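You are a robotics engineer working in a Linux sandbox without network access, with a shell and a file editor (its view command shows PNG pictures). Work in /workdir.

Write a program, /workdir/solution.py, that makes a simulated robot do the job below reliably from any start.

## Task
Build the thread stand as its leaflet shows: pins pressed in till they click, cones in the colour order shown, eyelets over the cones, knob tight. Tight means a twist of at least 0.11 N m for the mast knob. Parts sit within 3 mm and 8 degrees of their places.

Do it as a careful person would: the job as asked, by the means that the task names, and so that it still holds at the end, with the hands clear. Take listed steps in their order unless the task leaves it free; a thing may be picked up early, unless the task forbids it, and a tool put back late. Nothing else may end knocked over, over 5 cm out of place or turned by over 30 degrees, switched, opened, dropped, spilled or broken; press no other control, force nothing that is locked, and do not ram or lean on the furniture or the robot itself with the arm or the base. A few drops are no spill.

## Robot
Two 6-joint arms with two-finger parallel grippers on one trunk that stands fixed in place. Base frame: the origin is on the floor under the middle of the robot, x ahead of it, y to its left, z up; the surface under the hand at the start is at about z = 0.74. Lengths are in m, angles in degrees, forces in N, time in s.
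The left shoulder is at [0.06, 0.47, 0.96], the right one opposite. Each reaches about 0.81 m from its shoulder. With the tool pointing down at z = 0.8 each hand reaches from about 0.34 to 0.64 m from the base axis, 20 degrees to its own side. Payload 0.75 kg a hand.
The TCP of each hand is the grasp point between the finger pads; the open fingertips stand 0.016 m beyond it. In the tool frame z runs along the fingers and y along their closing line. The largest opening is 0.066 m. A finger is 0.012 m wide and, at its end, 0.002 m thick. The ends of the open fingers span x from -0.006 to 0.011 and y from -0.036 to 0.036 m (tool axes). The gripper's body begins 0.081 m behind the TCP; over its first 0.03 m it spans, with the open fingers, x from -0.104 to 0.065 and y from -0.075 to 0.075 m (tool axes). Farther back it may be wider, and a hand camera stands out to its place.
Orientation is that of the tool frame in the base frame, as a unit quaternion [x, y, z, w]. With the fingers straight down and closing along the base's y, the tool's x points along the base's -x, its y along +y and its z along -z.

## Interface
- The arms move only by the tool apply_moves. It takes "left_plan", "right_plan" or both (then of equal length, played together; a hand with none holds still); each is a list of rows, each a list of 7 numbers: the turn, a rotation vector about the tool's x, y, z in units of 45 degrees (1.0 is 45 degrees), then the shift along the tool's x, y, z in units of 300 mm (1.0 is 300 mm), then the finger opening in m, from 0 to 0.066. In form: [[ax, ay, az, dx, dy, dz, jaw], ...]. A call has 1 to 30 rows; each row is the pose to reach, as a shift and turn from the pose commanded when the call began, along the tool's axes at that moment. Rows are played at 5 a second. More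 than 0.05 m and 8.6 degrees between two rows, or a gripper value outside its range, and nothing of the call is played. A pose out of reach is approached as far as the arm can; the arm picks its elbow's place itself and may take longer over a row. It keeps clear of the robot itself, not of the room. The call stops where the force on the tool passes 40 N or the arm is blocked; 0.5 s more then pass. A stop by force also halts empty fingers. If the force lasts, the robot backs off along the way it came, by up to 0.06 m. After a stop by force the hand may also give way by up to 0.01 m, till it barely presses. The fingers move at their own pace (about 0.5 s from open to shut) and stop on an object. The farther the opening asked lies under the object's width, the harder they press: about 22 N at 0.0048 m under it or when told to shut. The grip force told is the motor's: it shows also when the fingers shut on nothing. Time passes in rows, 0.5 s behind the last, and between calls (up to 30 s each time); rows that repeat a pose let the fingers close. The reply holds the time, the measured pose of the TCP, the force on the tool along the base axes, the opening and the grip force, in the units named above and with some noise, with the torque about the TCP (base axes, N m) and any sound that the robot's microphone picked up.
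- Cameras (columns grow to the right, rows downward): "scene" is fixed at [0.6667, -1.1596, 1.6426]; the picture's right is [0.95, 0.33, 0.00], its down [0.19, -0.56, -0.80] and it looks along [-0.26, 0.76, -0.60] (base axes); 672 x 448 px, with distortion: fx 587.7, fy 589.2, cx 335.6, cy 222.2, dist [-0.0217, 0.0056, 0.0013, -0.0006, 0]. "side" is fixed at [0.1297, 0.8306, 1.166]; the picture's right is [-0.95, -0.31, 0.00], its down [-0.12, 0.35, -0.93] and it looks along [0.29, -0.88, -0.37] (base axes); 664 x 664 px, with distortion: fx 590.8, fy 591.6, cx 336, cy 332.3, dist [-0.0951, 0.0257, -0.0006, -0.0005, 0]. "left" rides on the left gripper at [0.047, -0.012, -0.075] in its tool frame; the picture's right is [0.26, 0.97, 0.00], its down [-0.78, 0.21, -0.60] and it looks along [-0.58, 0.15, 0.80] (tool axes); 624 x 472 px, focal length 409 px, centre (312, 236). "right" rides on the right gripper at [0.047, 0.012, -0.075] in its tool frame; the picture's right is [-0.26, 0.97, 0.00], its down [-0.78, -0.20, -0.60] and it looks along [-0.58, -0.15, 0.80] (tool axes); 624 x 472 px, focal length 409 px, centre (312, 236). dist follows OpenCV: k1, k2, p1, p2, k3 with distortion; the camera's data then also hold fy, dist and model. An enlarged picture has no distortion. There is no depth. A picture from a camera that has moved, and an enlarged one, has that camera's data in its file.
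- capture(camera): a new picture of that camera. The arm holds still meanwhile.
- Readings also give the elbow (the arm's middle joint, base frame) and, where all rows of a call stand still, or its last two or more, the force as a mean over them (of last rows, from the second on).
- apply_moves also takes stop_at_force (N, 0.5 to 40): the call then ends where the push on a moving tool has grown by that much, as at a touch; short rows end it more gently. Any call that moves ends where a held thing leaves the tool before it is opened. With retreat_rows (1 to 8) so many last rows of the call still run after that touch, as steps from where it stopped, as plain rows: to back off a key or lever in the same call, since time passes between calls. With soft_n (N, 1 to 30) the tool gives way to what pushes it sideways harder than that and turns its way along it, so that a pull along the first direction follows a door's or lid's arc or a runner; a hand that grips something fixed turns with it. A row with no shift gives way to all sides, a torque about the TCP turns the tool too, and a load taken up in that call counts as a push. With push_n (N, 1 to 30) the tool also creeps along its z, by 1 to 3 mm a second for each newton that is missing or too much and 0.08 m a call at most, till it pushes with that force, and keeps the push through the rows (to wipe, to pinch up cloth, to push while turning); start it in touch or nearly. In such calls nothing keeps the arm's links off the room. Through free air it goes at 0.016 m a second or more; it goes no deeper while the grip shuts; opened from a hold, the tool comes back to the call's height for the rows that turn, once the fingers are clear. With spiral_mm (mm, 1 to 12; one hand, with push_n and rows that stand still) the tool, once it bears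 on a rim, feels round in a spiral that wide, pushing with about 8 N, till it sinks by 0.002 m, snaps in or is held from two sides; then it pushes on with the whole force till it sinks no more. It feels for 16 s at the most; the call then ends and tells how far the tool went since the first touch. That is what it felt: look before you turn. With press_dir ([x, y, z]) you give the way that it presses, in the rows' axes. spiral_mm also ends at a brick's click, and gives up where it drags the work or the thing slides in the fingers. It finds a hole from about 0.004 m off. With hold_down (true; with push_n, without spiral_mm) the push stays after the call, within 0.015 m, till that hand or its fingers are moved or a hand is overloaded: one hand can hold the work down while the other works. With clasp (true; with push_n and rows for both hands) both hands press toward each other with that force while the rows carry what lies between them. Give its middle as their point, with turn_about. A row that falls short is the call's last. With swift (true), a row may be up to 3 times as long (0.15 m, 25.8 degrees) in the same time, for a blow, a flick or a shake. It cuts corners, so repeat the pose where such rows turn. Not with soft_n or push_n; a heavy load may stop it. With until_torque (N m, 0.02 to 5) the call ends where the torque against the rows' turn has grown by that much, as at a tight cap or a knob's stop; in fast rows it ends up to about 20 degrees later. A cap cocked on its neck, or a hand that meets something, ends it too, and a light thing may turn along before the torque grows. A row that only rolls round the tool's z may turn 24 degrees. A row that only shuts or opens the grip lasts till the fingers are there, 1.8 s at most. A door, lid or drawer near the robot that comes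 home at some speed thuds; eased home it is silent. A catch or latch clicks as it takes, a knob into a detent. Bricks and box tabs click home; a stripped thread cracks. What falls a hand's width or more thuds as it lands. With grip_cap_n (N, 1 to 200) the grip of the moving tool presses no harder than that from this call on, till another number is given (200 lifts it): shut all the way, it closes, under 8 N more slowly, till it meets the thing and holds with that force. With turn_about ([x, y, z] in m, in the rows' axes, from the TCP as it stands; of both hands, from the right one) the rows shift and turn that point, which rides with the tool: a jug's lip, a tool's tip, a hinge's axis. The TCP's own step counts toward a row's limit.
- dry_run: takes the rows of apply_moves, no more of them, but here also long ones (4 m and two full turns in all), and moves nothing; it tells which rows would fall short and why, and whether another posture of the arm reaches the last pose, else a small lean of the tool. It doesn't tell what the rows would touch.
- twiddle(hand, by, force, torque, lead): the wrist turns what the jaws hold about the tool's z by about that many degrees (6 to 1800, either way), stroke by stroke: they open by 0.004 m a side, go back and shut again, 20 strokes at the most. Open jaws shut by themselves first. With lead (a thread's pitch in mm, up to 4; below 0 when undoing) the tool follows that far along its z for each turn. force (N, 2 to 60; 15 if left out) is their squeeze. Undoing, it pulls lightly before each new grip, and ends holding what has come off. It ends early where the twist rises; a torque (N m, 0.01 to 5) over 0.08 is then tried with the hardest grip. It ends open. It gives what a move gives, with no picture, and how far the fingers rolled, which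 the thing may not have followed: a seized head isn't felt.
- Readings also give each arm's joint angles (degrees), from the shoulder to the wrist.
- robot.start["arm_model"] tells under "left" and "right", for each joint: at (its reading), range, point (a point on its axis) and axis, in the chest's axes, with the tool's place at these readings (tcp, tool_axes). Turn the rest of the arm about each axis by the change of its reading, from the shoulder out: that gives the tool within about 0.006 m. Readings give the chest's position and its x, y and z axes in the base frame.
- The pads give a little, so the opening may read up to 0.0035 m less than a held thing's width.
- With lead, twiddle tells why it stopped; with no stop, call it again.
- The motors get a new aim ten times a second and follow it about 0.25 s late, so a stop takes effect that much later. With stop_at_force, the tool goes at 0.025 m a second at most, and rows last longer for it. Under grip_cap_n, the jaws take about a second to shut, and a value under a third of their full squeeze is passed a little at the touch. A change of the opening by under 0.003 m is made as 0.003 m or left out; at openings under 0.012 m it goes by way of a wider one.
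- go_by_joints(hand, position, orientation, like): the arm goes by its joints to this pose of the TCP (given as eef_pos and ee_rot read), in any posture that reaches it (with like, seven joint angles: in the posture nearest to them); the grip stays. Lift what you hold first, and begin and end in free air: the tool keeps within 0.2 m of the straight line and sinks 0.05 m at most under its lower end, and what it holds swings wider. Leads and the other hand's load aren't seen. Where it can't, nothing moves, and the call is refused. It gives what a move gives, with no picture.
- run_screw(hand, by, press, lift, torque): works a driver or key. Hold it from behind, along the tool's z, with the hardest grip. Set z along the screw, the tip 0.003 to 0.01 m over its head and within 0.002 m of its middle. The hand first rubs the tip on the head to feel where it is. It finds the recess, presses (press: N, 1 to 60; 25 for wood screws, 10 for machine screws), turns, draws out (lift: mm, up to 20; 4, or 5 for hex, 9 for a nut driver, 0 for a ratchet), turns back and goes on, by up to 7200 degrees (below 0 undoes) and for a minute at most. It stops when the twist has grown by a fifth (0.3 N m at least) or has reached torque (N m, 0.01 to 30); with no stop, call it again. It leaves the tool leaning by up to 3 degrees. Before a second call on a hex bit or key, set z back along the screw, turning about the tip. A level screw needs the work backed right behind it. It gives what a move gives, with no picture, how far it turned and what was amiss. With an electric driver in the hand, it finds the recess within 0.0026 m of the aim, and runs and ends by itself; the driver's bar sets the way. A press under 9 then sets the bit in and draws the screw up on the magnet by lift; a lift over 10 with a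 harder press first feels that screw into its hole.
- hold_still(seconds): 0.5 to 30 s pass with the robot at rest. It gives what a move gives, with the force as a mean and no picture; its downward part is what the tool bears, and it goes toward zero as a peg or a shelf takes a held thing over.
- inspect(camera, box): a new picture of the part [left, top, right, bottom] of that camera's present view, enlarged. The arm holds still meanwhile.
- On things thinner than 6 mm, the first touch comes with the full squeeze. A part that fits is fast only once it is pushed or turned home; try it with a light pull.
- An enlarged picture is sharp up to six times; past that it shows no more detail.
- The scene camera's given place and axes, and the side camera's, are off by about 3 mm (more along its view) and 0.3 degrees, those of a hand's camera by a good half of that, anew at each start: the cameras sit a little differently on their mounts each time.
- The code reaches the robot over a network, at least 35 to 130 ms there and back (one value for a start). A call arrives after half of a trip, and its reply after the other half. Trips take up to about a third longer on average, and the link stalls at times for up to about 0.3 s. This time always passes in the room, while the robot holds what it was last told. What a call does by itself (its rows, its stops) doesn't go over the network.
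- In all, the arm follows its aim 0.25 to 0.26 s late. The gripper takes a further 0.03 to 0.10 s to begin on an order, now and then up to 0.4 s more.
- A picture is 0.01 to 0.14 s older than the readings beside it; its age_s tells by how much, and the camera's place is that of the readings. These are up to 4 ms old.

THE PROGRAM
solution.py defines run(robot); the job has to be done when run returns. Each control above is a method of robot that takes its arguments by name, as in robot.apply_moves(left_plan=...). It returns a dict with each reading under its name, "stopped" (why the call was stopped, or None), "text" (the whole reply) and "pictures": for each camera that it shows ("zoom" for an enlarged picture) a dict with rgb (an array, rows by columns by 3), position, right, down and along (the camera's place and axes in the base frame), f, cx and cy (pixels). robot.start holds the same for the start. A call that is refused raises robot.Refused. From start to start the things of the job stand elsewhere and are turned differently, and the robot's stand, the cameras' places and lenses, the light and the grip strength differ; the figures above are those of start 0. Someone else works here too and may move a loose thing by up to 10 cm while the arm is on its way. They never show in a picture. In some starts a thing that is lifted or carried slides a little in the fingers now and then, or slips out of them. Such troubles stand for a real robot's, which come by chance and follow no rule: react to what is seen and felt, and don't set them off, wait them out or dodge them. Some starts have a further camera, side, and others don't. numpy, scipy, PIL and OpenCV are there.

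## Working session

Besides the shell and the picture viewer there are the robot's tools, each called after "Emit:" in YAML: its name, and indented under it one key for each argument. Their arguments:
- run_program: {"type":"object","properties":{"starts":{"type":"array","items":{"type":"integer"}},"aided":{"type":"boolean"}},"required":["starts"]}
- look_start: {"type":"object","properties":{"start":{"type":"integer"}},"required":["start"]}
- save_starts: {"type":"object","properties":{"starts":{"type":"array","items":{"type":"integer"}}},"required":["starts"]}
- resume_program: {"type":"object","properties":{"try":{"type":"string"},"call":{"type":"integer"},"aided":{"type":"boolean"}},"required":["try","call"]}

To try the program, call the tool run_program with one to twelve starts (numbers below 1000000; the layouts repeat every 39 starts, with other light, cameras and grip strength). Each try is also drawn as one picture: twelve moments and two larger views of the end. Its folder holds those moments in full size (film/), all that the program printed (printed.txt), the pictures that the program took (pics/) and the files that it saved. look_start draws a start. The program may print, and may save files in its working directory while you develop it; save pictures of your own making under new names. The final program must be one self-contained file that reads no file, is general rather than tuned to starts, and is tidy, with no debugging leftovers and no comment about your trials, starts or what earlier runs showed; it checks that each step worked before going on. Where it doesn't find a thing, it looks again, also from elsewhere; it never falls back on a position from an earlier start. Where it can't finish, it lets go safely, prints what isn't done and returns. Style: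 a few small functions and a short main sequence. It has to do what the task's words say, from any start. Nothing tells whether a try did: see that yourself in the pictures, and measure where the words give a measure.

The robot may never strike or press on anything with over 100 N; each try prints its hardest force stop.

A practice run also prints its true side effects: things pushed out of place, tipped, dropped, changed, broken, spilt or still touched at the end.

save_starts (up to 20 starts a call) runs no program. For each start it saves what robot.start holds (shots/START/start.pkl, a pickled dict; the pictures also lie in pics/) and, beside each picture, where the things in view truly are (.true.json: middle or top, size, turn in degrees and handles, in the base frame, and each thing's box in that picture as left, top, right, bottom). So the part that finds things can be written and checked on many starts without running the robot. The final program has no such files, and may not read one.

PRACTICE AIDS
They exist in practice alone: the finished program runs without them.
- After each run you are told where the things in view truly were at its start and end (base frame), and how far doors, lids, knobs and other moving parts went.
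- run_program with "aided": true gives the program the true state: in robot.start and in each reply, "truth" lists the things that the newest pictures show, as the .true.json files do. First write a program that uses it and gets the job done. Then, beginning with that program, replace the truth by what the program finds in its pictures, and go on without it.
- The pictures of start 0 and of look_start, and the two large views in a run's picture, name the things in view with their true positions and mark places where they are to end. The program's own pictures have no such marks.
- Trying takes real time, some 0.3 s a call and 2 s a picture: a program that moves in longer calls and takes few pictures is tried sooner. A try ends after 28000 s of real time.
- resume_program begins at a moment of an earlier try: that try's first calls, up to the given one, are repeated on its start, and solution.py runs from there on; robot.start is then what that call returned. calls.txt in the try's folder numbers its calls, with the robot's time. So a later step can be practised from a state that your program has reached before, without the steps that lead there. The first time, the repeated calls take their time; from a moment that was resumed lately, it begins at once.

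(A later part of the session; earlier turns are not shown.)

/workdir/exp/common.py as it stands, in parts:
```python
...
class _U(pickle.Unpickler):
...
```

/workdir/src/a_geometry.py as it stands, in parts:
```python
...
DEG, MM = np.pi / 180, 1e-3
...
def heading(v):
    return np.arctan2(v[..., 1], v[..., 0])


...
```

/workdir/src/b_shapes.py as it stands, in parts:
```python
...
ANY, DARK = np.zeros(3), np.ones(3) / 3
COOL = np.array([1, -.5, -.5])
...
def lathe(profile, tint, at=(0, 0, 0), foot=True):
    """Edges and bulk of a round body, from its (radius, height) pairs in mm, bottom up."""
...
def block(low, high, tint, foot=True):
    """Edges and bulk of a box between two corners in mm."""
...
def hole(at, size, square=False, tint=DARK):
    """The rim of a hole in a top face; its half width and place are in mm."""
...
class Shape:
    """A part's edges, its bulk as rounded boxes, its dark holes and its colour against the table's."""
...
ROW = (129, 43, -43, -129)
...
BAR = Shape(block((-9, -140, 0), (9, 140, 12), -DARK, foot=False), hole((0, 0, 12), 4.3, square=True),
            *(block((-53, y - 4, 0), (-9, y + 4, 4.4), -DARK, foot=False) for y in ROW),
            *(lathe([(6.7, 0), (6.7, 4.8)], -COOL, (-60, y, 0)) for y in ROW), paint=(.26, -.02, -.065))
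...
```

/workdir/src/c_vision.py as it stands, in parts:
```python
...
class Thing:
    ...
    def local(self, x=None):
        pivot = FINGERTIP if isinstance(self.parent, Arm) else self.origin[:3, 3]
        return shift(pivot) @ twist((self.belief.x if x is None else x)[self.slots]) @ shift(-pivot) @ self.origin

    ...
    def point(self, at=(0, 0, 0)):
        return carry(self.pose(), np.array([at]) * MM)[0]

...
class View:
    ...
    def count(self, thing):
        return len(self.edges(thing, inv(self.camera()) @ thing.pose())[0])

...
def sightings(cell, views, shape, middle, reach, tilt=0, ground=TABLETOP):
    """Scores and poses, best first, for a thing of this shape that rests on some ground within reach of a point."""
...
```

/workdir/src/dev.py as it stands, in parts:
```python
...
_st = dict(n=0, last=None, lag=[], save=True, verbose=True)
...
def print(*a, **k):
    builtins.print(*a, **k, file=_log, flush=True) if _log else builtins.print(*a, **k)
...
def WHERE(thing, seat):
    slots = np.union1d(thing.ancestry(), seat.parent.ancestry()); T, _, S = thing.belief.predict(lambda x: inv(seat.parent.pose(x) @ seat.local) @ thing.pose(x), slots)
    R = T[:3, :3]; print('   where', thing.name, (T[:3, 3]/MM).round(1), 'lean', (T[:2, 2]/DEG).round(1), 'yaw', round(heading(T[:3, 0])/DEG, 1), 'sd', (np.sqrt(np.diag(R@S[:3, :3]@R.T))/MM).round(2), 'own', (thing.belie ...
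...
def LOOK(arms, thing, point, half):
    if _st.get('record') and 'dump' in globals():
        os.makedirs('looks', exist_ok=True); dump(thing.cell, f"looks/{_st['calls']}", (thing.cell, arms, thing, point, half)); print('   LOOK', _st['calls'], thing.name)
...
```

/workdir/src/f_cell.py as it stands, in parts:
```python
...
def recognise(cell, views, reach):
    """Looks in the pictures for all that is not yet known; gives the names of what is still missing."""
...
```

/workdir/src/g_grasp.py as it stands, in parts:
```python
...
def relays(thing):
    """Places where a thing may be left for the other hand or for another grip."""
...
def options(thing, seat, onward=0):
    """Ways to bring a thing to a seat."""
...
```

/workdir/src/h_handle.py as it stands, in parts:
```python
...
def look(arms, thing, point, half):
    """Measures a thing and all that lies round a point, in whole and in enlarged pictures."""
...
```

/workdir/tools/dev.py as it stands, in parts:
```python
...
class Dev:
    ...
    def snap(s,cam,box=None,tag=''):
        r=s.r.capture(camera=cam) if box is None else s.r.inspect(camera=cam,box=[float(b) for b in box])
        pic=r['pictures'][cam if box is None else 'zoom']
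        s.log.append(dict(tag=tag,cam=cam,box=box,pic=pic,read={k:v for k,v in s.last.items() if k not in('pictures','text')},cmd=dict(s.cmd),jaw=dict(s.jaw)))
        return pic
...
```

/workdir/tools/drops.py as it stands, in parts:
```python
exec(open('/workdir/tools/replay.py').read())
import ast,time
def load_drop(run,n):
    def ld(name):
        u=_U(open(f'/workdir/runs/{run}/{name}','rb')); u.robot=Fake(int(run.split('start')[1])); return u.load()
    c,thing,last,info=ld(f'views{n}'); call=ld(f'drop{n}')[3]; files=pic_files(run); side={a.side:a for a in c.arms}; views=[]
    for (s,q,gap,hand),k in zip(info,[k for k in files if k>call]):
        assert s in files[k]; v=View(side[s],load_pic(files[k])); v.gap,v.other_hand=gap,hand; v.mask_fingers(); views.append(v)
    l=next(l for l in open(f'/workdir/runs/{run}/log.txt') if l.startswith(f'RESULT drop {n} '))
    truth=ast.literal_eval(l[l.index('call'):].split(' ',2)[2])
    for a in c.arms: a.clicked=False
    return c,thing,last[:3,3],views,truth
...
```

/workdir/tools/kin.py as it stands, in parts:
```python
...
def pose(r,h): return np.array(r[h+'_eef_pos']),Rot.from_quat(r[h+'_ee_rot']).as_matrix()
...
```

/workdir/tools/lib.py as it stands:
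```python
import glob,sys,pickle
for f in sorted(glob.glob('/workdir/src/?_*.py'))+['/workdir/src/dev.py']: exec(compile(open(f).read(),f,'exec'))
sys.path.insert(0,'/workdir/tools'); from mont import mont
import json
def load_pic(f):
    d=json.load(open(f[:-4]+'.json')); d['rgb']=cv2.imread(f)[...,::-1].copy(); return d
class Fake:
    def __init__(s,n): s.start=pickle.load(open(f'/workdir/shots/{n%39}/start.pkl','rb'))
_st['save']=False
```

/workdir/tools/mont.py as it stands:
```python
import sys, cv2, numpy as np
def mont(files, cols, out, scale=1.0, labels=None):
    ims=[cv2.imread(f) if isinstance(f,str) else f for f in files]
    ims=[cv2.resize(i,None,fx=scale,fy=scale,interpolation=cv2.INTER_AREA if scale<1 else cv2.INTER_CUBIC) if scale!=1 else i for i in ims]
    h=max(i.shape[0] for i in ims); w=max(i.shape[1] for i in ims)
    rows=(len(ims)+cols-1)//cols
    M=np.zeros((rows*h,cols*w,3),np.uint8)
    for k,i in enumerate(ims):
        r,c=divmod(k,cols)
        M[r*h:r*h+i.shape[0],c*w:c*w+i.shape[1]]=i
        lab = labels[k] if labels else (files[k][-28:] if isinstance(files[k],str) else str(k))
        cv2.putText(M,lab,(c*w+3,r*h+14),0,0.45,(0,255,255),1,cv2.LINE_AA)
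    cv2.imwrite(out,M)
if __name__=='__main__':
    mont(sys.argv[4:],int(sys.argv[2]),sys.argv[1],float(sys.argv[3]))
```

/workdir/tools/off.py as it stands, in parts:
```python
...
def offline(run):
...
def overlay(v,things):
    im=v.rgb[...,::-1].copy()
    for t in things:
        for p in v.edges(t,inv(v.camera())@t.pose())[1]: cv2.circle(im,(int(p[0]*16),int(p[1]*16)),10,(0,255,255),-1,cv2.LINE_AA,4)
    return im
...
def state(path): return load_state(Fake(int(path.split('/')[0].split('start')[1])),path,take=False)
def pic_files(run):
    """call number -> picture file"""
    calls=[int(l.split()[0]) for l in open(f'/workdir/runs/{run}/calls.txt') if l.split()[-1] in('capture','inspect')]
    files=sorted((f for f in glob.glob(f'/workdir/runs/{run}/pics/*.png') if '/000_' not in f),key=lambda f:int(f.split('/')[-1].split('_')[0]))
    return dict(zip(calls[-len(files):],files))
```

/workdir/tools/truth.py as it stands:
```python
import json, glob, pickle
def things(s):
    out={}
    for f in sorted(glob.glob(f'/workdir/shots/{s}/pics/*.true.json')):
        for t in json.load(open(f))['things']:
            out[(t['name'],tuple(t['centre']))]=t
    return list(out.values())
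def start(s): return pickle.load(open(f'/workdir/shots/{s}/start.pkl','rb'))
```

View /workdir/view/a.jpg

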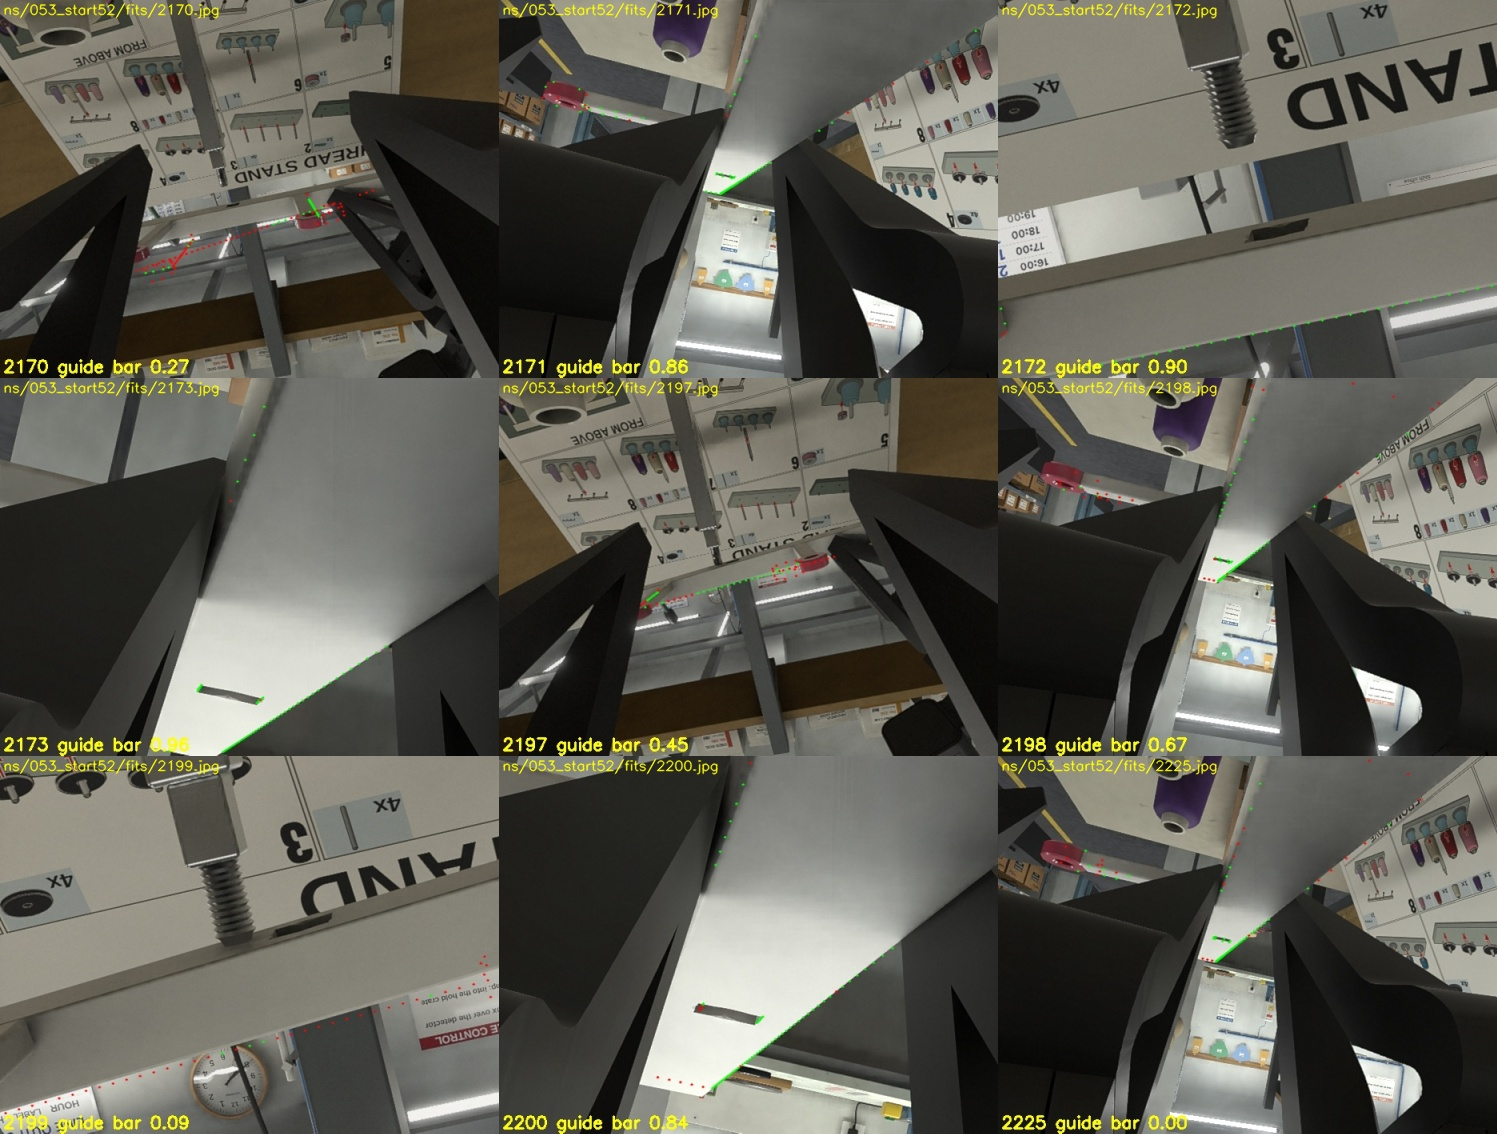

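View /workdir/view/b.jpg

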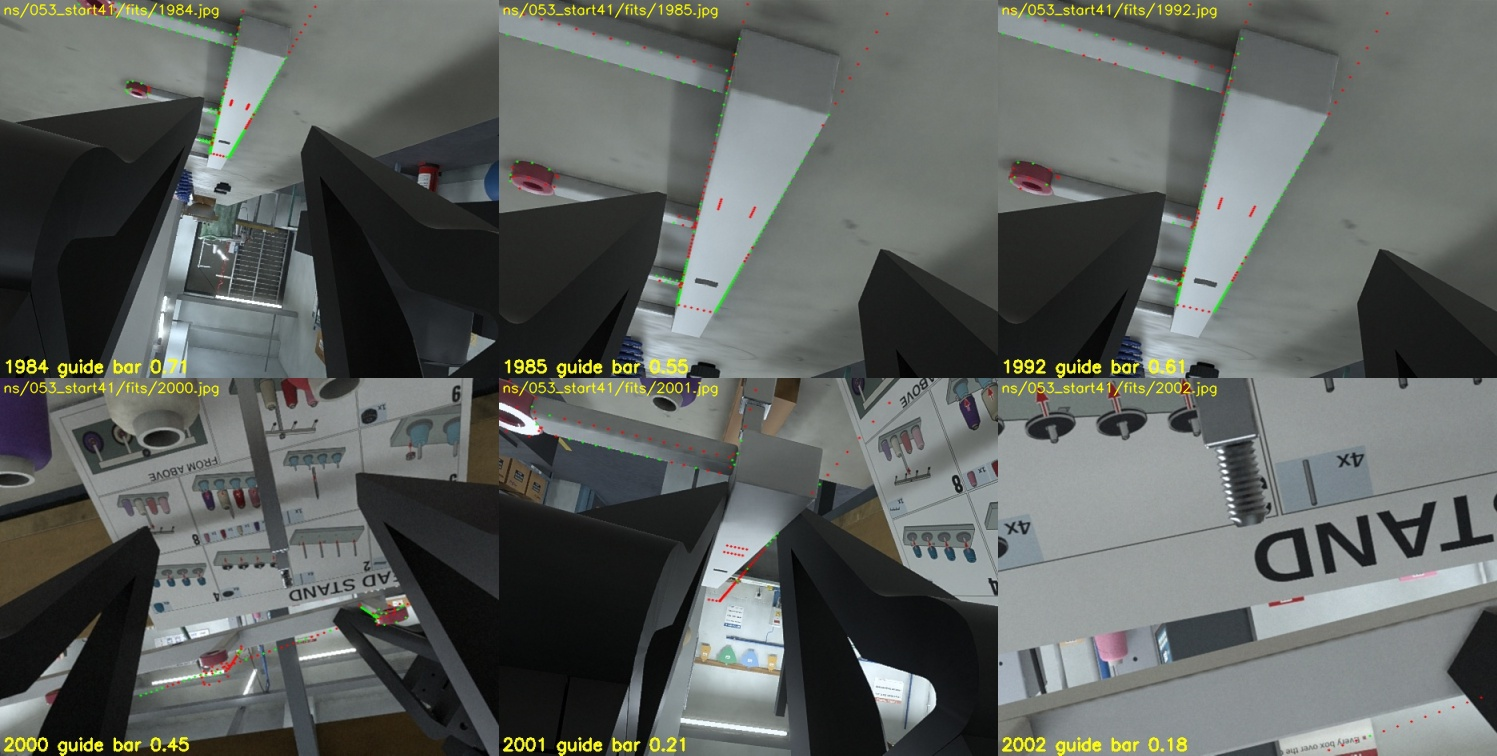

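```bash
cd /workdir; awk '/^STEP/{s=$0} /guide bar/ && !/not in view/{print s" :: "$0}' runs/053_start41/log.txt | sed -E 's/ +/ /g; s/ sd \[[^]]*\]//; s/cpu [0-9]+ wall [0-9]+//' | head -50 | cut -c1-170; grep -h "watch" runs/053_*/log.txt | awk '{print $2,$6,$8,$10}' | tail -0; for s in 49 54; do grep -A400 "guide bar cpu" runs/053_start$s/log.txt | grep -E "PLAN|watch|where|locate guide|STEP" | head -16 | cut -c1-150; done; cat tools/off.py
```

```text
STEP 2 pin  :: fit 457 r guide bar share 0.72 n 125 w 2.0 d [-0.1 -0.3 0.4] [-0.1 0. 0. ] 
STEP 2 pin  :: fit 474 r guide bar share 0.65 n 75 w 1.1 d [ 0.3 -0.2 -0.2] [-0. 0. 0.] 
STEP 8 felt pad  :: fit 1035 r guide bar share 0.90 n 119 w 3.2 d [ 0.1 -0.4 0.7] [-0.1 0. 0. ] 
STEP 12 cone holder  :: fit 1362 r guide bar share 0.90 n 137 w 0.7 d [ 0.1 0. -0. ] [-0. 0. 0.] 
STEP 20 guide bar  :: STEP 20 guide bar cpu 306 wall 1826
STEP 20 guide bar  :: PLAN guide bar at [326. 252. 740.] left cost 2.3 tilt 48 off 31 goal [ 0. 0. 200.]
STEP 20 guide bar  :: LOOK 724 guide bar
STEP 20 guide bar  :: fit 1984 l guide bar share 0.71 n 203 w 0.9 d [ 0.3 0.1 -0.2] [-0.1 -0. 0.1] 
STEP 20 guide bar  :: fit 1985 l guide bar share 0.55 n 196 w 0.7 d [-0.1 0. 0. ] [-0. -0. 0.] 
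STEP 20 guide bar  :: fit 1986 l guide bar share 0.74 n 203 w 0.4 d [ 0. -0.1 -0.1] [-0. 0. -0.] 
STEP 20 guide bar  :: fit 1987 l guide bar share 0.56 n 196 w 0.6 d [-0.1 0. 0. ] [-0. -0. 0.] 
STEP 20 guide bar  :: locate guide bar [0.74 0.56] own [-11.4 34.4 0.2 0.1 -0. -8.9]
STEP 20 guide bar  :: fit 1988 l guide bar share 0.69 n 203 w 0.7 d [ 0.2 -0. -0.3] [-0.2 0.1 0. ] 
STEP 20 guide bar  :: fit 1989 l guide bar share 0.55 n 196 w 0.3 d [-0. -0.1 -0. ] [-0. -0. -0.] 
STEP 20 guide bar  :: fit 1990 l guide bar share 0.75 n 203 w 0.5 d [ 0.1 -0.2 -0.1] [-0. 0. 0.] 
STEP 20 guide bar  :: fit 1991 l guide bar share 0.53 n 196 w 0.3 d [-0. -0. 0.] [ 0. -0. -0.] 
STEP 20 guide bar  :: locate guide bar [0.75 0.53] own [-11.5 35. -0.1 0.2 -0.1 -9. ]
STEP 20 guide bar  :: fit 1992 l guide bar share 0.61 n 196 w 2.3 d [ 0.7 -2.5 -1.5] [-0.4 0. -0.1] 
STEP 20 guide bar  :: fit 1993 l guide bar share 0.69 n 205 w 0.8 d [-0.1 0. 0. ] [-0. -0. -0.] 
STEP 20 guide bar  :: fit 1994 l guide bar share 0.62 n 195 w 0.7 d [ 0.1 -0.4 -0.1] [-0. 0. -0.] 
STEP 20 guide bar  :: fit 1995 l guide bar share 0.69 n 205 w 0.7 d [-0.1 0.1 0. ] [-0. -0. -0.] 
STEP 20 guide bar  :: locate guide bar [0.69 0.62] own [-11.8 37.3 -0.9 0.5 -0.1 -9.1]
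STEP 20 guide bar  :: LOOK 734 guide bar
STEP 20 guide bar  :: fit 2000 r guide bar share 0.45 n 109 w 2.8 d [ 0.1 -2.8 6.3] [-8.9 1.4 0.5] 
STEP 20 guide bar  :: fit 2001 l guide bar share 0.21 n 114 w 1.5 d [-0.4 -0.7 0.1] [ 0.1 0. -0.3] FAIL
STEP 20 guide bar  :: fit 2002 r guide bar share 0.18 n 12 w 0.8 d [ 0.1 -0. -0.2] [-0. 0.1 -0. ] FAIL
STEP 20 guide bar  :: fit 2003 l guide bar share 0.15 n 77 w 1.1 d [-0.2 -0.1 -0.4] [ 0.1 0.1 -0.3] FAIL
STEP 20 guide bar  :: fit 2004 r guide bar share 0.35 n 109 w 0.5 d [ 0. -0.3 -0. ] [-0.1 0.1 -0. ] FAIL
STEP 20 guide bar  :: fit 2005 l guide bar share 0.47 n 113 w 4.6 d [-0.8 -0.7 -1.9] [ 3.2 -0.1 -1. ] 
STEP 20 guide bar  :: fit 2006 r guide bar share 0.26 n 15 w 0.2 d [-0. -0. 0.1] [ 0. -0. 0.] FAIL
STEP 20 guide bar  :: fit 2007 l guide bar share 0.29 n 84 w 2.7 d [0.3 0.5 0.3] [ 0.1 -0.1 0.1] FAIL
STEP 20 guide bar  :: locate guide bar [0. 0.47 0. 0. ] own [-3.5 -0.3 0.9 1.3 -5.6 -0.6]
STEP 20 guide bar  :: fit 2008 r guide bar share 0.28 n 101 w 3.9 d [1.9 0.8 1.3] [ 4.3 -3.1 3.5] FAIL
STEP 20 guide bar  :: fit 2009 l guide bar share 0.45 n 141 w 2.9 d [ 1.8 -6.7 2.3] [-0.1 -0.1 3.2] 
STEP 20 guide bar  :: fit 2010 r guide bar share 0.23 n 19 w 2.4 d [-0.2 0.3 1.7] [-0. -0.1 -0. ] FAIL
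STEP 20 guide bar  :: fit 2011 l guide bar share 0.44 n 79 w 0.9 d [-0.1 0.6 0.1] [0.1 0. 0. ] 
STEP 20 guide bar  :: fit 2012 r guide bar share 0.29 n 102 w 4.0 d [-0.1 -0.3 2.5] [-3.4 -0. -0. ] FAIL
STEP 20 guide bar  :: fit 2013 l guide bar share 0.45 n 142 w 0.9 d [ 0.1 -0.5 -0.1] [-0.1 0. -0. ] 
STEP 20 guide bar  :: fit 2014 r guide bar share 0.26 n 19 w 2.5 d [-0.2 0. 1.8] [-0.1 -0.1 -0. ] FAIL
STEP 20 guide bar  :: fit 2015 l guide bar share 0.43 n 80 w 0.5 d [ 0. 0. -0.] [-0. 0.1 -0. ] 
STEP 20 guide bar  :: locate guide bar [0. 0.45 0. 0.43] own [-6. 0.4 3.3 -2.4 -0.1 -2.1]
STEP 20 guide bar  :: fit 2016 l guide bar share 0.45 n 62 w 5.7 d [ -2.9 -11.2 7.4] [-8.4 3.7 -5.4] 
STEP 20 guide bar  :: fit 2017 l guide bar share 0.40 n 107 w 4.8 d [ 0.9 -3. -0.3] [-1.7 0.3 -0.1] FAIL
STEP 20 guide bar  :: fit 2018 r guide bar share 0.19 n 103 w 2.7 d [-0.5 2.3 -0.3] [0.9 0. 0.1] FAIL
STEP 20 guide bar  :: fit 2019 l guide bar share 0.45 n 54 w 1.9 d [ 0.1 -1.1 -0. ] [-0.7 0.1 0.1] 
STEP 20 guide bar  :: fit 2020 l guide bar share 0.39 n 105 w 2.6 d [ 0.5 -1.7 0.1] [-1.3 -0. -0. ] FAIL
STEP 20 guide bar  :: fit 2021 r guide bar share 0.19 n 104 w 3.6 d [-0.3 3. -0.7] [1.6 0.1 0.1] FAIL
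STEP 20 guide bar  :: locate guide bar [0. 0. 0. 0.45] own [-10.5 -0.3 6. 6.5 -9.1 0.7]
STEP 20 guide bar  :: Trying again: the guide bar is not where it was thought to be.
STEP 20 guide bar  :: 1260.7 l MISHAP guide bar p [ 501.3 -30.1 1000.9] F [-9.5 6.7 -3. ] M [0.1, -0.05, 0.1] gap 0.0171 31.1 
STEP 19 guide bar cpu 338 wall 2092
PLAN guide bar at [359. 249. 740.] left cost 3.5 tilt 48 off 73 goal [  0.   0. 200.]
   locate guide bar [0.83 0.82] own [ 1.5 -0.4 -0.2 -0.1  0.1  0.9]
   watch right merit 2.79 az 179 el 1 dist 0.21
   locate guide bar [0.   0.79 0.45 0.95] own [ 0.1 -0.1 -1.6  0.8  0.  -0.1]
   locate guide bar [0.   0.84 0.47 0.92] own [ 0.7 -0.2 -2.5  0.9  0.  -0.2]
   locate guide bar [0.   0.78 0.   0.97] own [-2.   0.1  1.3  0.3  0.1  0.2]
   where guide bar [ 0.2  4.2 36.5] lean [ 0.9 -0.2] yaw -1.9 sd [0.18 0.21 0.35] own [ 0.1 -0.1 -1.6  0.8  0.  -0.1]
   locate guide bar [0.78 0.8  0.89 0.94] own [ 0.3 -0.3 -1.9  0.4  0.2  0.2]
   where guide bar [-0.4  1.3 15.9] lean [-0.8 -0. ] yaw -2.4 sd [0.22 0.27 0.3 ] own [ 0.3 -0.3 -1.9  0.4  0.2  0.2]
   locate guide bar [0.87 0.68 0.89 0.81] own [-1.8 -0.2 -0.6 -0.  -0.3  1.1]
   where guide bar [-1.8 -0.2 -0.6] lean [-0.3  0. ] yaw 1.1 sd [0.16 0.17 0.26] own [-1.8 -0.2 -0.6 -0.  -0.3  1.1]
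STEP 20 knob cpu 347 wall 2193
PLAN knob at [391. -28. 740.] right cost 0.6 tilt 41 off 0 goal [  0.   0. 218.]
   watch left merit 1.92 az 88 el 19 dist 0.23
   where knob [ 2.  -2.2 20.1] lean [1.5 0.9] yaw 39.8 sd [0.2  0.21 0.19] own [ 0.6 -0.3  1.1 -0.   1.7  0. ]
STEP 19 guide bar cpu 365 wall 1937
PLAN guide bar at [411. 457. 740.] left cost 3.5 tilt -32 off 9 goal [  0.   0. 200.]
   locate guide bar [0.84 0.86] own [ 1.8 -2.2  0.   0.  -0.  -1.6]
   watch right merit 1.92 az -85 el -6 dist 0.27
   locate guide bar [0.48 0.   0.62 0.  ] own [ -1.2  -0.1  -5.1   0.6 -10.2  -0.6]
   locate guide bar [0.66 0.69 0.72 0.8 ] own [ 2.7 -1.3  1.4 -0.1  0.7 -0.2]
   where guide bar [-2.5 -2.4 38.4] lean [-0.2  0.2] yaw -0.2 sd [0.16 0.26 0.36] own [ 2.7 -1.3  1.4 -0.1  0.7 -0.2]
   locate guide bar [0.63 0.66 0.62 0.81] own [ 1.6 -0.9  1.4  0.1  0.7 -0.2]
   locate guide bar [0.67 0.68 0.62 0.83] own [ 1.6 -0.9  1.4  0.1  0.7 -0.2]
   locate guide bar [0.   0.51 0.   0.97] own [ 2.3 -1.3  0.3  1.3  4.4 -0.5]
   where guide bar [ 0.1  0.3 15.3] lean [-0.2 -0. ] yaw -0.3 sd [0.17 0.71 0.33] own [ 1.6 -0.9  1.4  0.1  0.7 -0.2]
   locate guide bar [0.   0.73 0.   0.82] own [ 0.1 -1.   0.7 -0.3 -0.4 -0.5]
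   locate guide bar [0.   0.73 0.   0.86] own [ 0.4 -0.9  1.5 -0.4 -1.1 -0.4]
   locate guide bar [0.   0.68 0.   0.83] own [ 0.3 -0.7  3.1 -2.   0.5 -0.2]
   where guide bar [ 0.1 -1.   0.7] lean [-0.4  0.3] yaw -0.5 sd [0.19 0.25 0.44] own [ 0.1 -1.   0.7 -0.3 -0.4 -0.5]
STEP 20 knob cpu 377 wall 2011
exec(open('/workdir/tools/lib.py').read())
from truth import things as true_things
def offline(run):
    n=int(run.split('start')[-1]); c=Cell(Fake(n)); side={a.side:a for a in c.arms}; c.views=[]
    for f in sorted(glob.glob(f'/workdir/runs/{run}/pics/*.png')):
        h=f.split('_')[-1][:-4]
        if h in side and '/000_' not in f: c.views.append(View(side[h],load_pic(f)))
    for v in c.views: v.other_hand=(np.zeros((1,3)),np.zeros(1))
    c.more=c.views[18:]; c.views=c.views[:18]
    for a in c.arms: calibrate(a,[v for v in c.views if v.arm is a])
    [v.mask_fingers() for v in c.more]
    c.truth=true_things(n); return c
RUNS=[f'016_start{n}' for n in (0,1,3,5,11,12,20,22,23,37)]
zone=lambda p:(p[:,0]>.15)&(p[:,0]<.82)&(abs(p[:,1])<.66)
def paint_of(views,t):
    pts=probes(t.shape,np.eye(4),np.random.default_rng(0)); out=[]
    for v in views:
        uv=v.pixels(carry(inv(v.camera())@t.pose(),pts)); ok=v.sample(v.clear,uv)>0
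        if ok[:24].sum()>12 and ok[24:45].sum()>12:
            f=v.tones(uv); out.append(np.median(f[:24][ok[:24]],0)-np.median(f[24:45][ok[24:45]],0))
    return np.array(out)
def restore(run):
    c=offline(run); o,c.belief.x,c.belief.cov=pickle.load(open(f'/tmp/{run}.c','rb'))
    for t,(p,k) in zip(c.things,o): t.origin,t.parent=p,(None if k is None else c.things[k])
    c.rest.shape=SURROUNDINGS; c.rest.suppose(c.base.pose(),0)
    return c
def overlay(v,things):
    im=v.rgb[...,::-1].copy()
    for t in things:
        for p in v.edges(t,inv(v.camera())@t.pose())[1]: cv2.circle(im,(int(p[0]*16),int(p[1]*16)),10,(0,255,255),-1,cv2.LINE_AA,4)
    return im
def errors(c):
    A,B,N=[],[],[]
    for t in c.truth:
        if t['name'] in('mast','spool pin'): continue
        p=min(((k.point((-28.9,0,0)) if k is c.bar else k.point())[:2] for k in c.things if t['name'].split()[-1]==k.name.split()[-1]),key=lambda p:norm(p-t['centre'][:2])); A.append(p); B.append(t['centre'][:2]); N.append(t['name'].split()[-1][:3])
    A,B=np.array(A)@[1,1j],np.array(B)@[1,1j]; ok=abs(A-B)<.05; a,b=A-A[ok].mean(),B-B[ok].mean(); r=(b*a.conj())[ok].sum(); r/=abs(r)
    return ' '.join(f'{n}{e:.1f}' for n,e in zip(N,abs(a*r-b)/MM))+f' | turn {np.angle(r)/DEG:.2f}'
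RUNS17=[f'017_start{n}' for n in (2,3,4,6,7,8,9,23)]
def store(c,run): pickle.dump(([(t.origin,t.parent and c.things.index(t.parent)) for t in c.things],c.belief.x,c.belief.cov),open(f'/tmp/{run}.c','wb'))
exec(open('/workdir/exp/common.py').read())
def state(path): return load_state(Fake(int(path.split('/')[0].split('start')[1])),path,take=False)
def pic_files(run):
    """call number -> picture file"""
    calls=[int(l.split()[0]) for l in open(f'/workdir/runs/{run}/calls.txt') if l.split()[-1] in('capture','inspect')]
    files=sorted((f for f in glob.glob(f'/workdir/runs/{run}/pics/*.png') if '/000_' not in f),key=lambda f:int(f.split('/')[-1].split('_')[0]))
    return dict(zip(calls[-len(files):],files))
```

```bash
cd /workdir; cat tools/lib.py; cat > /tmp/a.py <<'E'
exec(open('/workdir/tools/off.py').read())
print([t for t in true_things(2) if 'bar' in t['name']])
for s in (0,12,19):
    c=state(f'053_start41/s{s}'); print(s,c.bar.point(),heading(c.bar.pose()[:3,0])/DEG)
_st.update(verbose=False,save=False)
c=offline('053_start41')
recognise(c,c.views,(.3,.6)); print(c.bar.point())
best=sorted(c.views,key=lambda v:-v.count(c.bar))[:6]
for k,v in enumerate(best): cv2.imwrite(f'/tmp/o{k}.jpg',overlay(v,[c.bar]))
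print(sightings(c,c.views,BAR,c.base.point((30,0,0)),(.3,.6)))
E
python /tmp/a.py 2>&1 | cut -c1-250 | head -70; python tools/mont.py view/a.jpg 3 0.8 /tmp/o[0-5].jpg
```

```text
import glob,sys,pickle
for f in sorted(glob.glob('/workdir/src/?_*.py'))+['/workdir/src/dev.py']: exec(compile(open(f).read(),f,'exec'))
sys.path.insert(0,'/workdir/tools'); from mont import mont
import json
def load_pic(f):
    d=json.load(open(f[:-4]+'.json')); d['rgb']=cv2.imread(f)[...,::-1].copy(); return d
class Fake:
    def __init__(s,n): s.start=pickle.load(open(f'/workdir/shots/{n%39}/start.pkl','rb'))
_st['save']=False
[{'name': 'guide bar', 'centre': [0.358, 0.339, 0.746], 'size': [0.28, 0.076, 0.012], 'yaw': 90.0, 'tilt': 0, 'foot_top_z': [0.74, 0.752], 'box': [217, 450, 365, 576]}]
0 [0.325 0.252 0.74 ] 179.6136015175002
12 [0.325 0.252 0.74 ] 179.6895585228776
19 [0.326 0.252 0.74 ] 179.69403582889123
   adopt base [(3.03, [437, -65]), (2.99, [438, -66]), (2.96, [438, -66]), (2.78, [438, -64]), (0.41, [444, -64])]
   adopt leaflet [(0.89, [590, -173]), (4.75, [589, -65]), (-1.32, [538, -58]), (-0.47, [588, 48]), (0.63, [591, -173]), (3.77, [589, -66]), (3.42, [589, -64]), (-0.11, [591, 34])]
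   adopt cone holder [(2.09, [289, -131]), (1.21, [289, -433]), (1.71, [679, -506]), (2.5, [360, -459])]
   adopt cone holder [(2.21, [290, -130]), (1.32, [289, -432]), (1.64, [679, -505])]
   adopt cone holder [(1.33, [289, -432]), (1.73, [679, -505])]
   adopt cone holder [(1.3, [289, -433])]
   adopt guide bar [(3.94, [326, 338]), (-2.25, [339, -220]), (0.44, [325, 252]), (-2.25, [381, 296]), (-1.06, [325, 338]), (-2.5, [339, -220])]
   adopt rack [(2.49, [522, -428]), (2.31, [522, -427]), (-1.5, [537, -347]), (-1.5, [539, -473]), (2.52, [522, -428]), (2.34, [522, -427])]
   adopt pink cone [(1.69, [518, 224]), (-1.15, [516, 203])]
   adopt red cone [(1.41, [691, 261]), (0.88, [691, 263]), (-0.46, [689, 252]), (-0.44, [680, 269])]
   adopt purple cone [(1.7, [316, -11])]
   adopt cream cone [(1.42, [567, 354]), (-1.0, [710, 539]), (-0.75, [345, -257]), (-0.25, [713, 175])]
   adopt felt pad [(2.45, [432, -390]), (2.46, [430, -298]), (2.4, [266, -256]), (1.86, [408, -549])]
   adopt felt pad [(2.43, [432, -390]), (2.38, [266, -255]), (1.86, [408, -549]), (-0.75, [314, -599])]
   adopt felt pad [(2.4, [266, -255]), (1.83, [408, -548]), (-0.75, [314, -599]), (-1.5, [185, -75])]
   adopt felt pad [(1.83, [408, -548]), (-0.75, [314, -599]), (-1.5, [185, -75]), (-0.5, [260, -606])]
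   adopt knob [(2.48, [341, -219]), (-0.5, [290, -591]), (-1.0, [331, -591]), (-0.5, [265, -591])]
   adopt bobbin [(2.08, [551, -48]), (0.0, [764, 111]), (0.0, [759, -153]), (0.0, [756, -175])]
   adopt mast [(1.39, [0, -100]), (-0.02, [1, 101])]
[0.326 0.339 0.74 ]
(array([0.741, 0.295, 0.279, 0.263, 0.262, 0.258, 0.254, 0.232, 0.228, 0.221, 0.216, 0.21 , 0.202, 0.197, 0.195, 0.191, 0.184, 0.182, 0.181, 0.171, 0.164, 0.164, 0.163,
       0.16 , 0.158, 0.156, 0.153, 0.148, 0.147, 0.145, 0.141, 0.141, 0.138, 0.138, 0.135, 0.134, 0.134, 0.128, 0.128, 0.127, 0.127, 0.126, 0.123, 0.123, 0.12 , 0.116,
       0.114, 0.113, 0.112, 0.111, 0.11 , 0.106, 0.104, 0.104, 0.102, 0.102, 0.099, 0.099, 0.097, 0.097, 0.096, 0.096, 0.095, 0.089, 0.087, 0.085, 0.084]), array([[[ 1.   ,  0.019,  0.   ,  0.327],
        [-0.019,  1.   ,  0.   ,  0.338],
        [ 0.   ,  0.   ,  1.   ,  0.74 ],
        [ 0.   ,  0.   ,  0.   ,  1.   ]],

       [[ 0.972, -0.233,  0.   ,  0.664],
        [ 0.233,  0.972,  0.   ,  0.004],
        [ 0.   ,  0.   ,  1.   ,  0.74 ],
        [ 0.   ,  0.   ,  0.   ,  1.   ]],

       [[ 1.   , -0.021,  0.   ,  0.597],
        [ 0.021,  1.   ,  0.   ,  0.077],
        [ 0.   ,  0.   ,  1.   ,  0.74 ],
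        [ 0.   ,  0.   ,  0.   ,  1.   ]],

       ...,

       [[-0.552, -0.834,  0.   ,  0.343],
        [ 0.834, -0.552,  0.   ,  0.126],
        [ 0.   ,  0.   ,  1.   ,  0.74 ],
        [ 0.   ,  0.   ,  0.   ,  1.   ]],

       [[-0.376,  0.927,  0.   ,  0.67 ],
        [-0.927, -0.376,  0.   , -0.238],
        [ 0.   ,  0.   ,  1.   ,  0.74 ],
        [ 0.   ,  0.   ,  0.   ,  1.   ]],

       [[ 0.643, -0.766,  0.   ,  0.393],
        [ 0.766,  0.643,  0.   ,  0.076],
        [ 0.   ,  0.   ,  1.   ,  0.74 ],
        [ 0.   ,  0.   ,  0.   ,  1.   ]]], shape=(67, 4, 4)))
```

View /workdir/view/a.jpg

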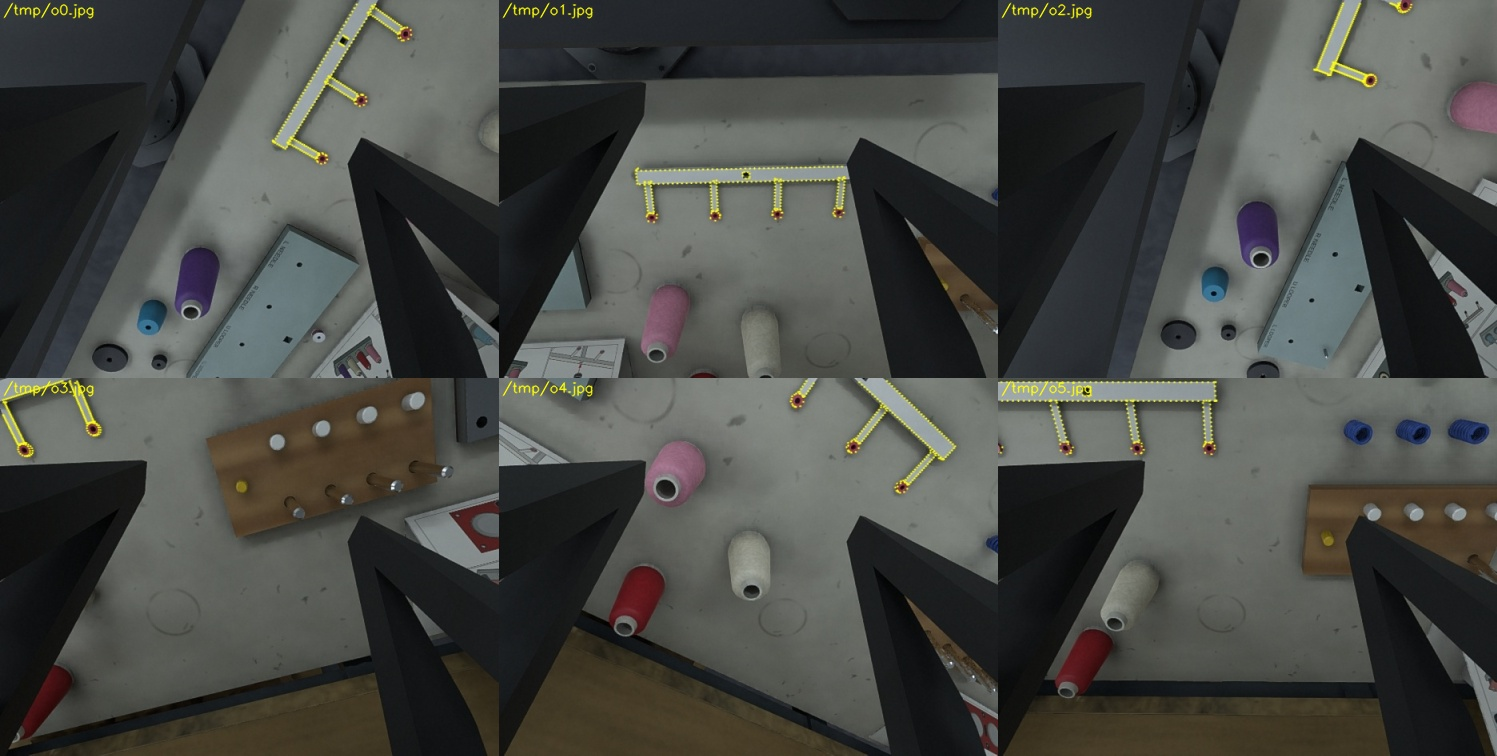

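```bash
cd /workdir; for d in runs/*; do n=$(ls $d/pics 2>/dev/null | wc -l); [ $n -gt 30 ] && echo -n "$(basename $d):$n "; done; echo; cat > tools/replay.py <<'E'
exec(open('/workdir/tools/off.py').read())
class Replay(Fake):
    def __init__(s,run,call): Fake.__init__(s,int(run.split('start')[1])); s.files,s.n=pic_files(run),call
    def next(s,k): s.n+=1; return {'pictures':{k:load_pic(s.files[s.n])}}
    def capture(s,camera): return s.next(camera)
    def inspect(s,camera,box): return s.next('zoom')
def load_look(run,call):
    u=_U(open(f'/workdir/runs/{run}/looks/{call}','rb')); u.robot=Replay(run,call); return u.load()
def looks_of(run,name):
    return [int(l.split()[1]) for l in open(f'/workdir/runs/{run}/log.txt') if l.startswith('   LOOK') and name in l]
def replay(run,call):
    c,arms,thing,point,half=load_look(run,call)
    try: look(arms,thing,point,half)
    except Trouble as t: print('TROUBLE',t)
    return c,arms,thing
E
cat > /tmp/a.py <<'E'
exec(open('/workdir/tools/replay.py').read())
_st.update(verbose=False,save=False,locate=True)
for run in sys.argv[1:]:
  for call in looks_of(run,'guide bar')[:6]:
    print(run,call); c,arms,t=replay(run,call)
    if t.seat: WHERE(t,t.seat)
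E
python /tmp/a.py 053_start52 053_start49 053_start54 | grep -v "locate base\|locate rack" | cut -c1-160 > /tmp/old.txt; grep -c . /tmp/old.txt; grep -E "^053|where" /tmp/old.txt | cut -c1-90
```

```text
053_start41:634 053_start49:790 053_start52:730 053_start54:754 
56
053_start52 764
053_start52 773
   where guide bar [-0.1 -6.2 36.1] lean [-1.2 -0.5] yaw 0.3 sd [0.22 0.23 0.35] own [-4.5
053_start52 782
   where guide bar [-1.2 -1.2 23.2] lean [0.3 3.4] yaw 0.0 sd [0.22 0.26 0.32] own [-6.1 -
053_start52 787
   where guide bar [ 0.5  1.7 35.4] lean [0.4 0.4] yaw -1.0 sd [0.23 0.21 0.29] own [-3.6 
053_start52 797
   where guide bar [ 1.4 -2.5 22.6] lean [0.3 3.3] yaw 1.0 sd [0.25 0.23 0.29] own [-6.1 -
053_start52 802
   where guide bar [ 0.1 -5.2 39.6] lean [-0.7  1.2] yaw -0.6 sd [0.23 0.3  0.28] own [-9.
053_start49 740
053_start49 749
   where guide bar [ 0.2  4.2 36.5] lean [ 0.9 -0.2] yaw -1.9 sd [0.18 0.21 0.35] own [ 0.
053_start49 758
   where guide bar [-0.4  1.3 15.9] lean [-0.8 -0. ] yaw -2.4 sd [0.22 0.27 0.3 ] own [ 0.
053_start49 767
   where guide bar [-1.8 -0.2 -0.6] lean [-0.3  0. ] yaw 1.1 sd [0.16 0.17 0.26] own [-1.8
053_start54 740
053_start54 749
   where guide bar [-2.5 -2.4 38.4] lean [-0.2  0.2] yaw -0.2 sd [0.16 0.26 0.36] own [ 2.
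053_start54 758
   where guide bar [ 0.1  0.3 15.3] lean [-0.2 -0. ] yaw -0.3 sd [0.17 0.71 0.33] own [ 1.
053_start54 766
   where guide bar [ 0.1 -1.   0.7] lean [-0.4  0.3] yaw -0.5 sd [0.19 0.25 0.44] own [ 0.
```

```bash
cd /workdir; rm -rf src_bak2; cp -r src src_bak2; cat > /tmp/a.py <<'E'
exec(open('/workdir/tools/replay.py').read())
_st.update(verbose=False,save=False,locate=True)
arms_=[block((-53, y - 4, 0), (-9, y + 4, 4.4), -DARK, foot=False) for y in ROW]; rings=[lathe([(6.7, 0), (6.7, 4.8)], -COOL, (-60, y, 0)) for y in ROW]
V=sys.argv[1]
if V=='any': new=Shape(block((-9,-140,0),(9,140,12),ANY),hole((0,0,12),4.3,square=True),*[block((-53, y - 4, 0), (-9, y + 4, 4.4), ANY) for y in ROW],*rings)
if V=='anymain': new=Shape(block((-9,-140,0),(9,140,12),ANY),hole((0,0,12),4.3,square=True),*arms_,*rings)
if V!='old': BAR.edges=new.edges
for run in sys.argv[2:]:
  for call in looks_of(run,'guide bar')[:4]:
    print(run,call); c,arms,t=replay(run,call)
    if t.seat: WHERE(t,t.seat)
E
for v in any anymain; do python /tmp/a.py $v 053_start52 053_start49 053_start54 | grep -v "locate base\|locate rack" | sed -E 's/ +/ /g; s/ sd.*//; s/guide bar//' | cut -c1-100 > /tmp/$v.txt & done; wait; paste -d'|' <(cut -c1-75 /tmp/any.txt | awk '{printf "%-76s\n",$0}') <(cut -c1-75 /tmp/anymain.txt)
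cat > /tmp/b.py <<'E'
exec(open('/workdir/tools/off.py').read())
for s in ('053_start41/s20','053_start52/s19','053_start41/mishap2022','053_start52/mishap2422'):
    c=state(s); t=c.bar; print(s,t.parent and t.parent.__class__.__name__,t.point())
    if isinstance(t.parent,Arm):
        r=relays(t); print(len(r),[round(w.cost,1) for x in r for w in options(t,x)]); print(np.arccos(inv(t.local())[2,2])/DEG)
E
python /tmp/b.py
```

```text
053_start52 764                                                             |053_start52 764
 locate  [0.85 0.84] own [ 0.5 -4.1 -0.1 -0.1 0.1 5.1]                      | locate  [0.85 0.86] own [ 0.5 -4.1 -0.1 -0.1 0.1 5.1]
053_start52 773                                                             |053_start52 773
 locate  [0.71 0.86 0.97 0.91] own [-0.1 -0.1 -1.4 -0.2 0.6 -0.5]           | locate  [0.58 0.58 0.78 0.71] own [ 6.9 -0. -9.1 -0.2 0.7 -0.7]
 where  [-0.9 2.4 36.5] lean [-0.1 -0.5] yaw 0.5                            | locate  [0.62 0.76 0.95 0.95] own [ 0.1 -0. -1.5 -0.2 0.5 -0.5]
053_start52 782                                                             | where  [-0.9 2.1 36.7] lean [-0.2 -0.5] yaw 0.4
 locate  [0.6 0.61 0.9 0.59] own [-4.3 0.5 5.1 0.2 -2.6 -0.3]               |053_start52 782
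 locate  [0.69 0.76 0.89 0.94] own [ 0.1 -1.2 -2.5 0.1 -2.5 -0.1]           | locate  [0.67 0.66 0.81 0.89] own [-7.8 -0.6 6.8 -0. -2.5 -0.2]
 where  [-2.6 9.5 22.6] lean [0.8 3.9] yaw -0.5                             | where  [-2. -3. 23.5] lean [0.7 4. ] yaw -0.5
053_start52 787                                                             |053_start52 787
 locate  [0.56 0.67 0.87 0.9 ] own [-3.4 -0.3 3. -0.4 -2.8 0.3]             | locate  [0.7 0.56 0.95 0.82] own [-8.7 -0.4 8.3 -0.3 -2.7 0.1]
 where  [ 0.6 1.6 35.6] lean [0.8 0.3] yaw -0.8                             | where  [ 0.4 -5.7 35.7] lean [0.9 0.3] yaw -0.8
053_start49 740                                                             |053_start49 740
 locate  [0.82 0.83] own [ 1.5 -0.2 -0.2 -0.1 0.1 1. ]                      | locate  [0.78 0.83] own [ 1.5 -0.1 -0.2 -0.1 0.1 0.9]
053_start49 749                                                             |053_start49 749
 locate  [0.7 0.8 0.89 0.91] own [-0.4 -0.4 -1.5 0.1 0.3 0.2]               | locate  [0.69 0.79 0.85 0.86] own [-0.8 -0.4 -0.8 0. 0.2 0.3]
 where  [ 0.2 4.1 36.5] lean [ 0.1 -0.5] yaw -1.6                           | where  [ 0.3 2.6 36.5] lean [-0. -0.4] yaw -1.6
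053_start49 758                                                             |053_start49 758
 locate  [0.69 0.79 0.96 0.93] own [ 0. -0.6 -1.8 0.2 0.3 0.1]              | locate  [0.61 0.69 0.93 0.88] own [-0. -0.4 -1.7 0.4 0.3 0.1]
 where  [-0.6 1.2 15.7] lean [-0.7 -0.1] yaw -2.1                           | where  [-0.5 1.2 15.8] lean [-0.6 -0.1] yaw -2.3
053_start49 767                                                             |053_start49 767
 locate  [0.7 0.81 0.9 0.82] own [-1.8 -0.2 -0.7 -0. -0.2 1.1]              | locate  [0.68 0.74 0.94 0.79] own [-1.7 -0.2 -0.7 0. -0.2 1.1]
 where  [-1.8 -0.2 -0.7] lean [-0.2 0. ] yaw 1.1                            | where  [-1.7 -0.2 -0.7] lean [-0.2 -0. ] yaw 1.1
053_start54 740                                                             |053_start54 740
 locate  [0.8 0.79] own [ 2. -2.2 0.2 0.2 0.2 -1.6]                         | locate  [0.9 0.86] own [ 1.8 -2.2 0. 0.2 0. -1.6]
053_start54 749                                                             |053_start54 749
 locate  [0.7 0.7 0.77 0.83] own [ 2.8 -1.3 1. -0.2 0.8 -0.4]               | locate  [0.78 0.65 0.81 0.83] own [ 2.8 -1.3 1.3 -0.1 0.7 -0.3]
 where  [-2.6 -2.4 38.4] lean [-0. 0.2] yaw -0.2                            | where  [-2.6 -2.5 38.3] lean [-0.2 0.2] yaw -0.1
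053_start54 758                                                             |053_start54 758
 locate  [0.67 0.65 0.68 0.86] own [ 1.5 -0.8 1.7 -0.2 0.7 -0.3]            | locate  [0.69 0.72 0.73 0.86] own [ 1.4 -0.8 1.5 -0.2 0.7 -0.3]
 locate  [0.59 0.44 0.59 0.58] own [ 7.9 -0.8 6.1 -0.3 0.5 -0.3]            | where  [ 0.4 0.4 15.2] lean [ 0.1 -0.1] yaw -0.4
 locate  [0.45 0.54 0. 0.95] own [ 1.9 -0.9 1.1 -2. 4.2 -2.4]               |053_start54 766
 where  [ 0.4 0.3 15.1] lean [ 0.1 -0.1] yaw -0.4                           | locate  [0.46 0. 0. 0. ] own [-3.6 -0.8 -1. 2.2 -0.5 -0.1]
053_start54 766                                                             | locate  [0. 0.81 0.57 0.65] own [-0.4 -1.8 -1.7 0.9 0.1 -0.6]
 locate  [0.41 0. 0.52 0. ] own [-3.7 0.4 -1.9 1.1 -0.4 0.1]                | locate  [0. 0.73 0. 0.91] own [-0.2 -1. 2.3 -1.7 2.4 -0.4]
 locate  [0.69 0. 0.56 0. ] own [-8.5 -0.9 -2. 1.1 -1.7 3.2]                | where  [-0.4 -1.8 -1.7] lean [ 0.1 -0.9] yaw -0.6
 locate  [0. 0.72 0. 0.9 ] own [-0.2 -1. 2.2 -1.6 2.3 -0.4]                 |
 where  [-3.7 0.4 -1.9] lean [-0.4 -1.1] yaw 0.1                            |
053_start41/s20 Arm [0.286 0.473 1.03 ]
6 [np.float64(inf), np.float64(inf), np.float64(inf), np.float64(inf), np.float64(inf), np.float64(inf)]
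137.6277034374949
053_start52/s19 Arm [0.318 0.464 1.005]
6 [np.float64(inf), np.float64(inf), np.float64(inf), np.float64(inf), np.float64(inf), np.float64(inf)]
150.7464508287492
053_start41/mishap2022 Arm [ 0.5   -0.065  0.987]
6 [np.float64(inf), np.float64(inf), np.float64(inf), np.float64(inf), np.float64(inf), np.float64(inf)]
137.62623521138352
053_start52/mishap2422 Arm [0.534 0.001 0.969]
6 [np.float64(inf), np.float64(inf), np.float64(inf), np.float64(inf), np.float64(inf), np.float64(inf)]
150.74573565346842
```

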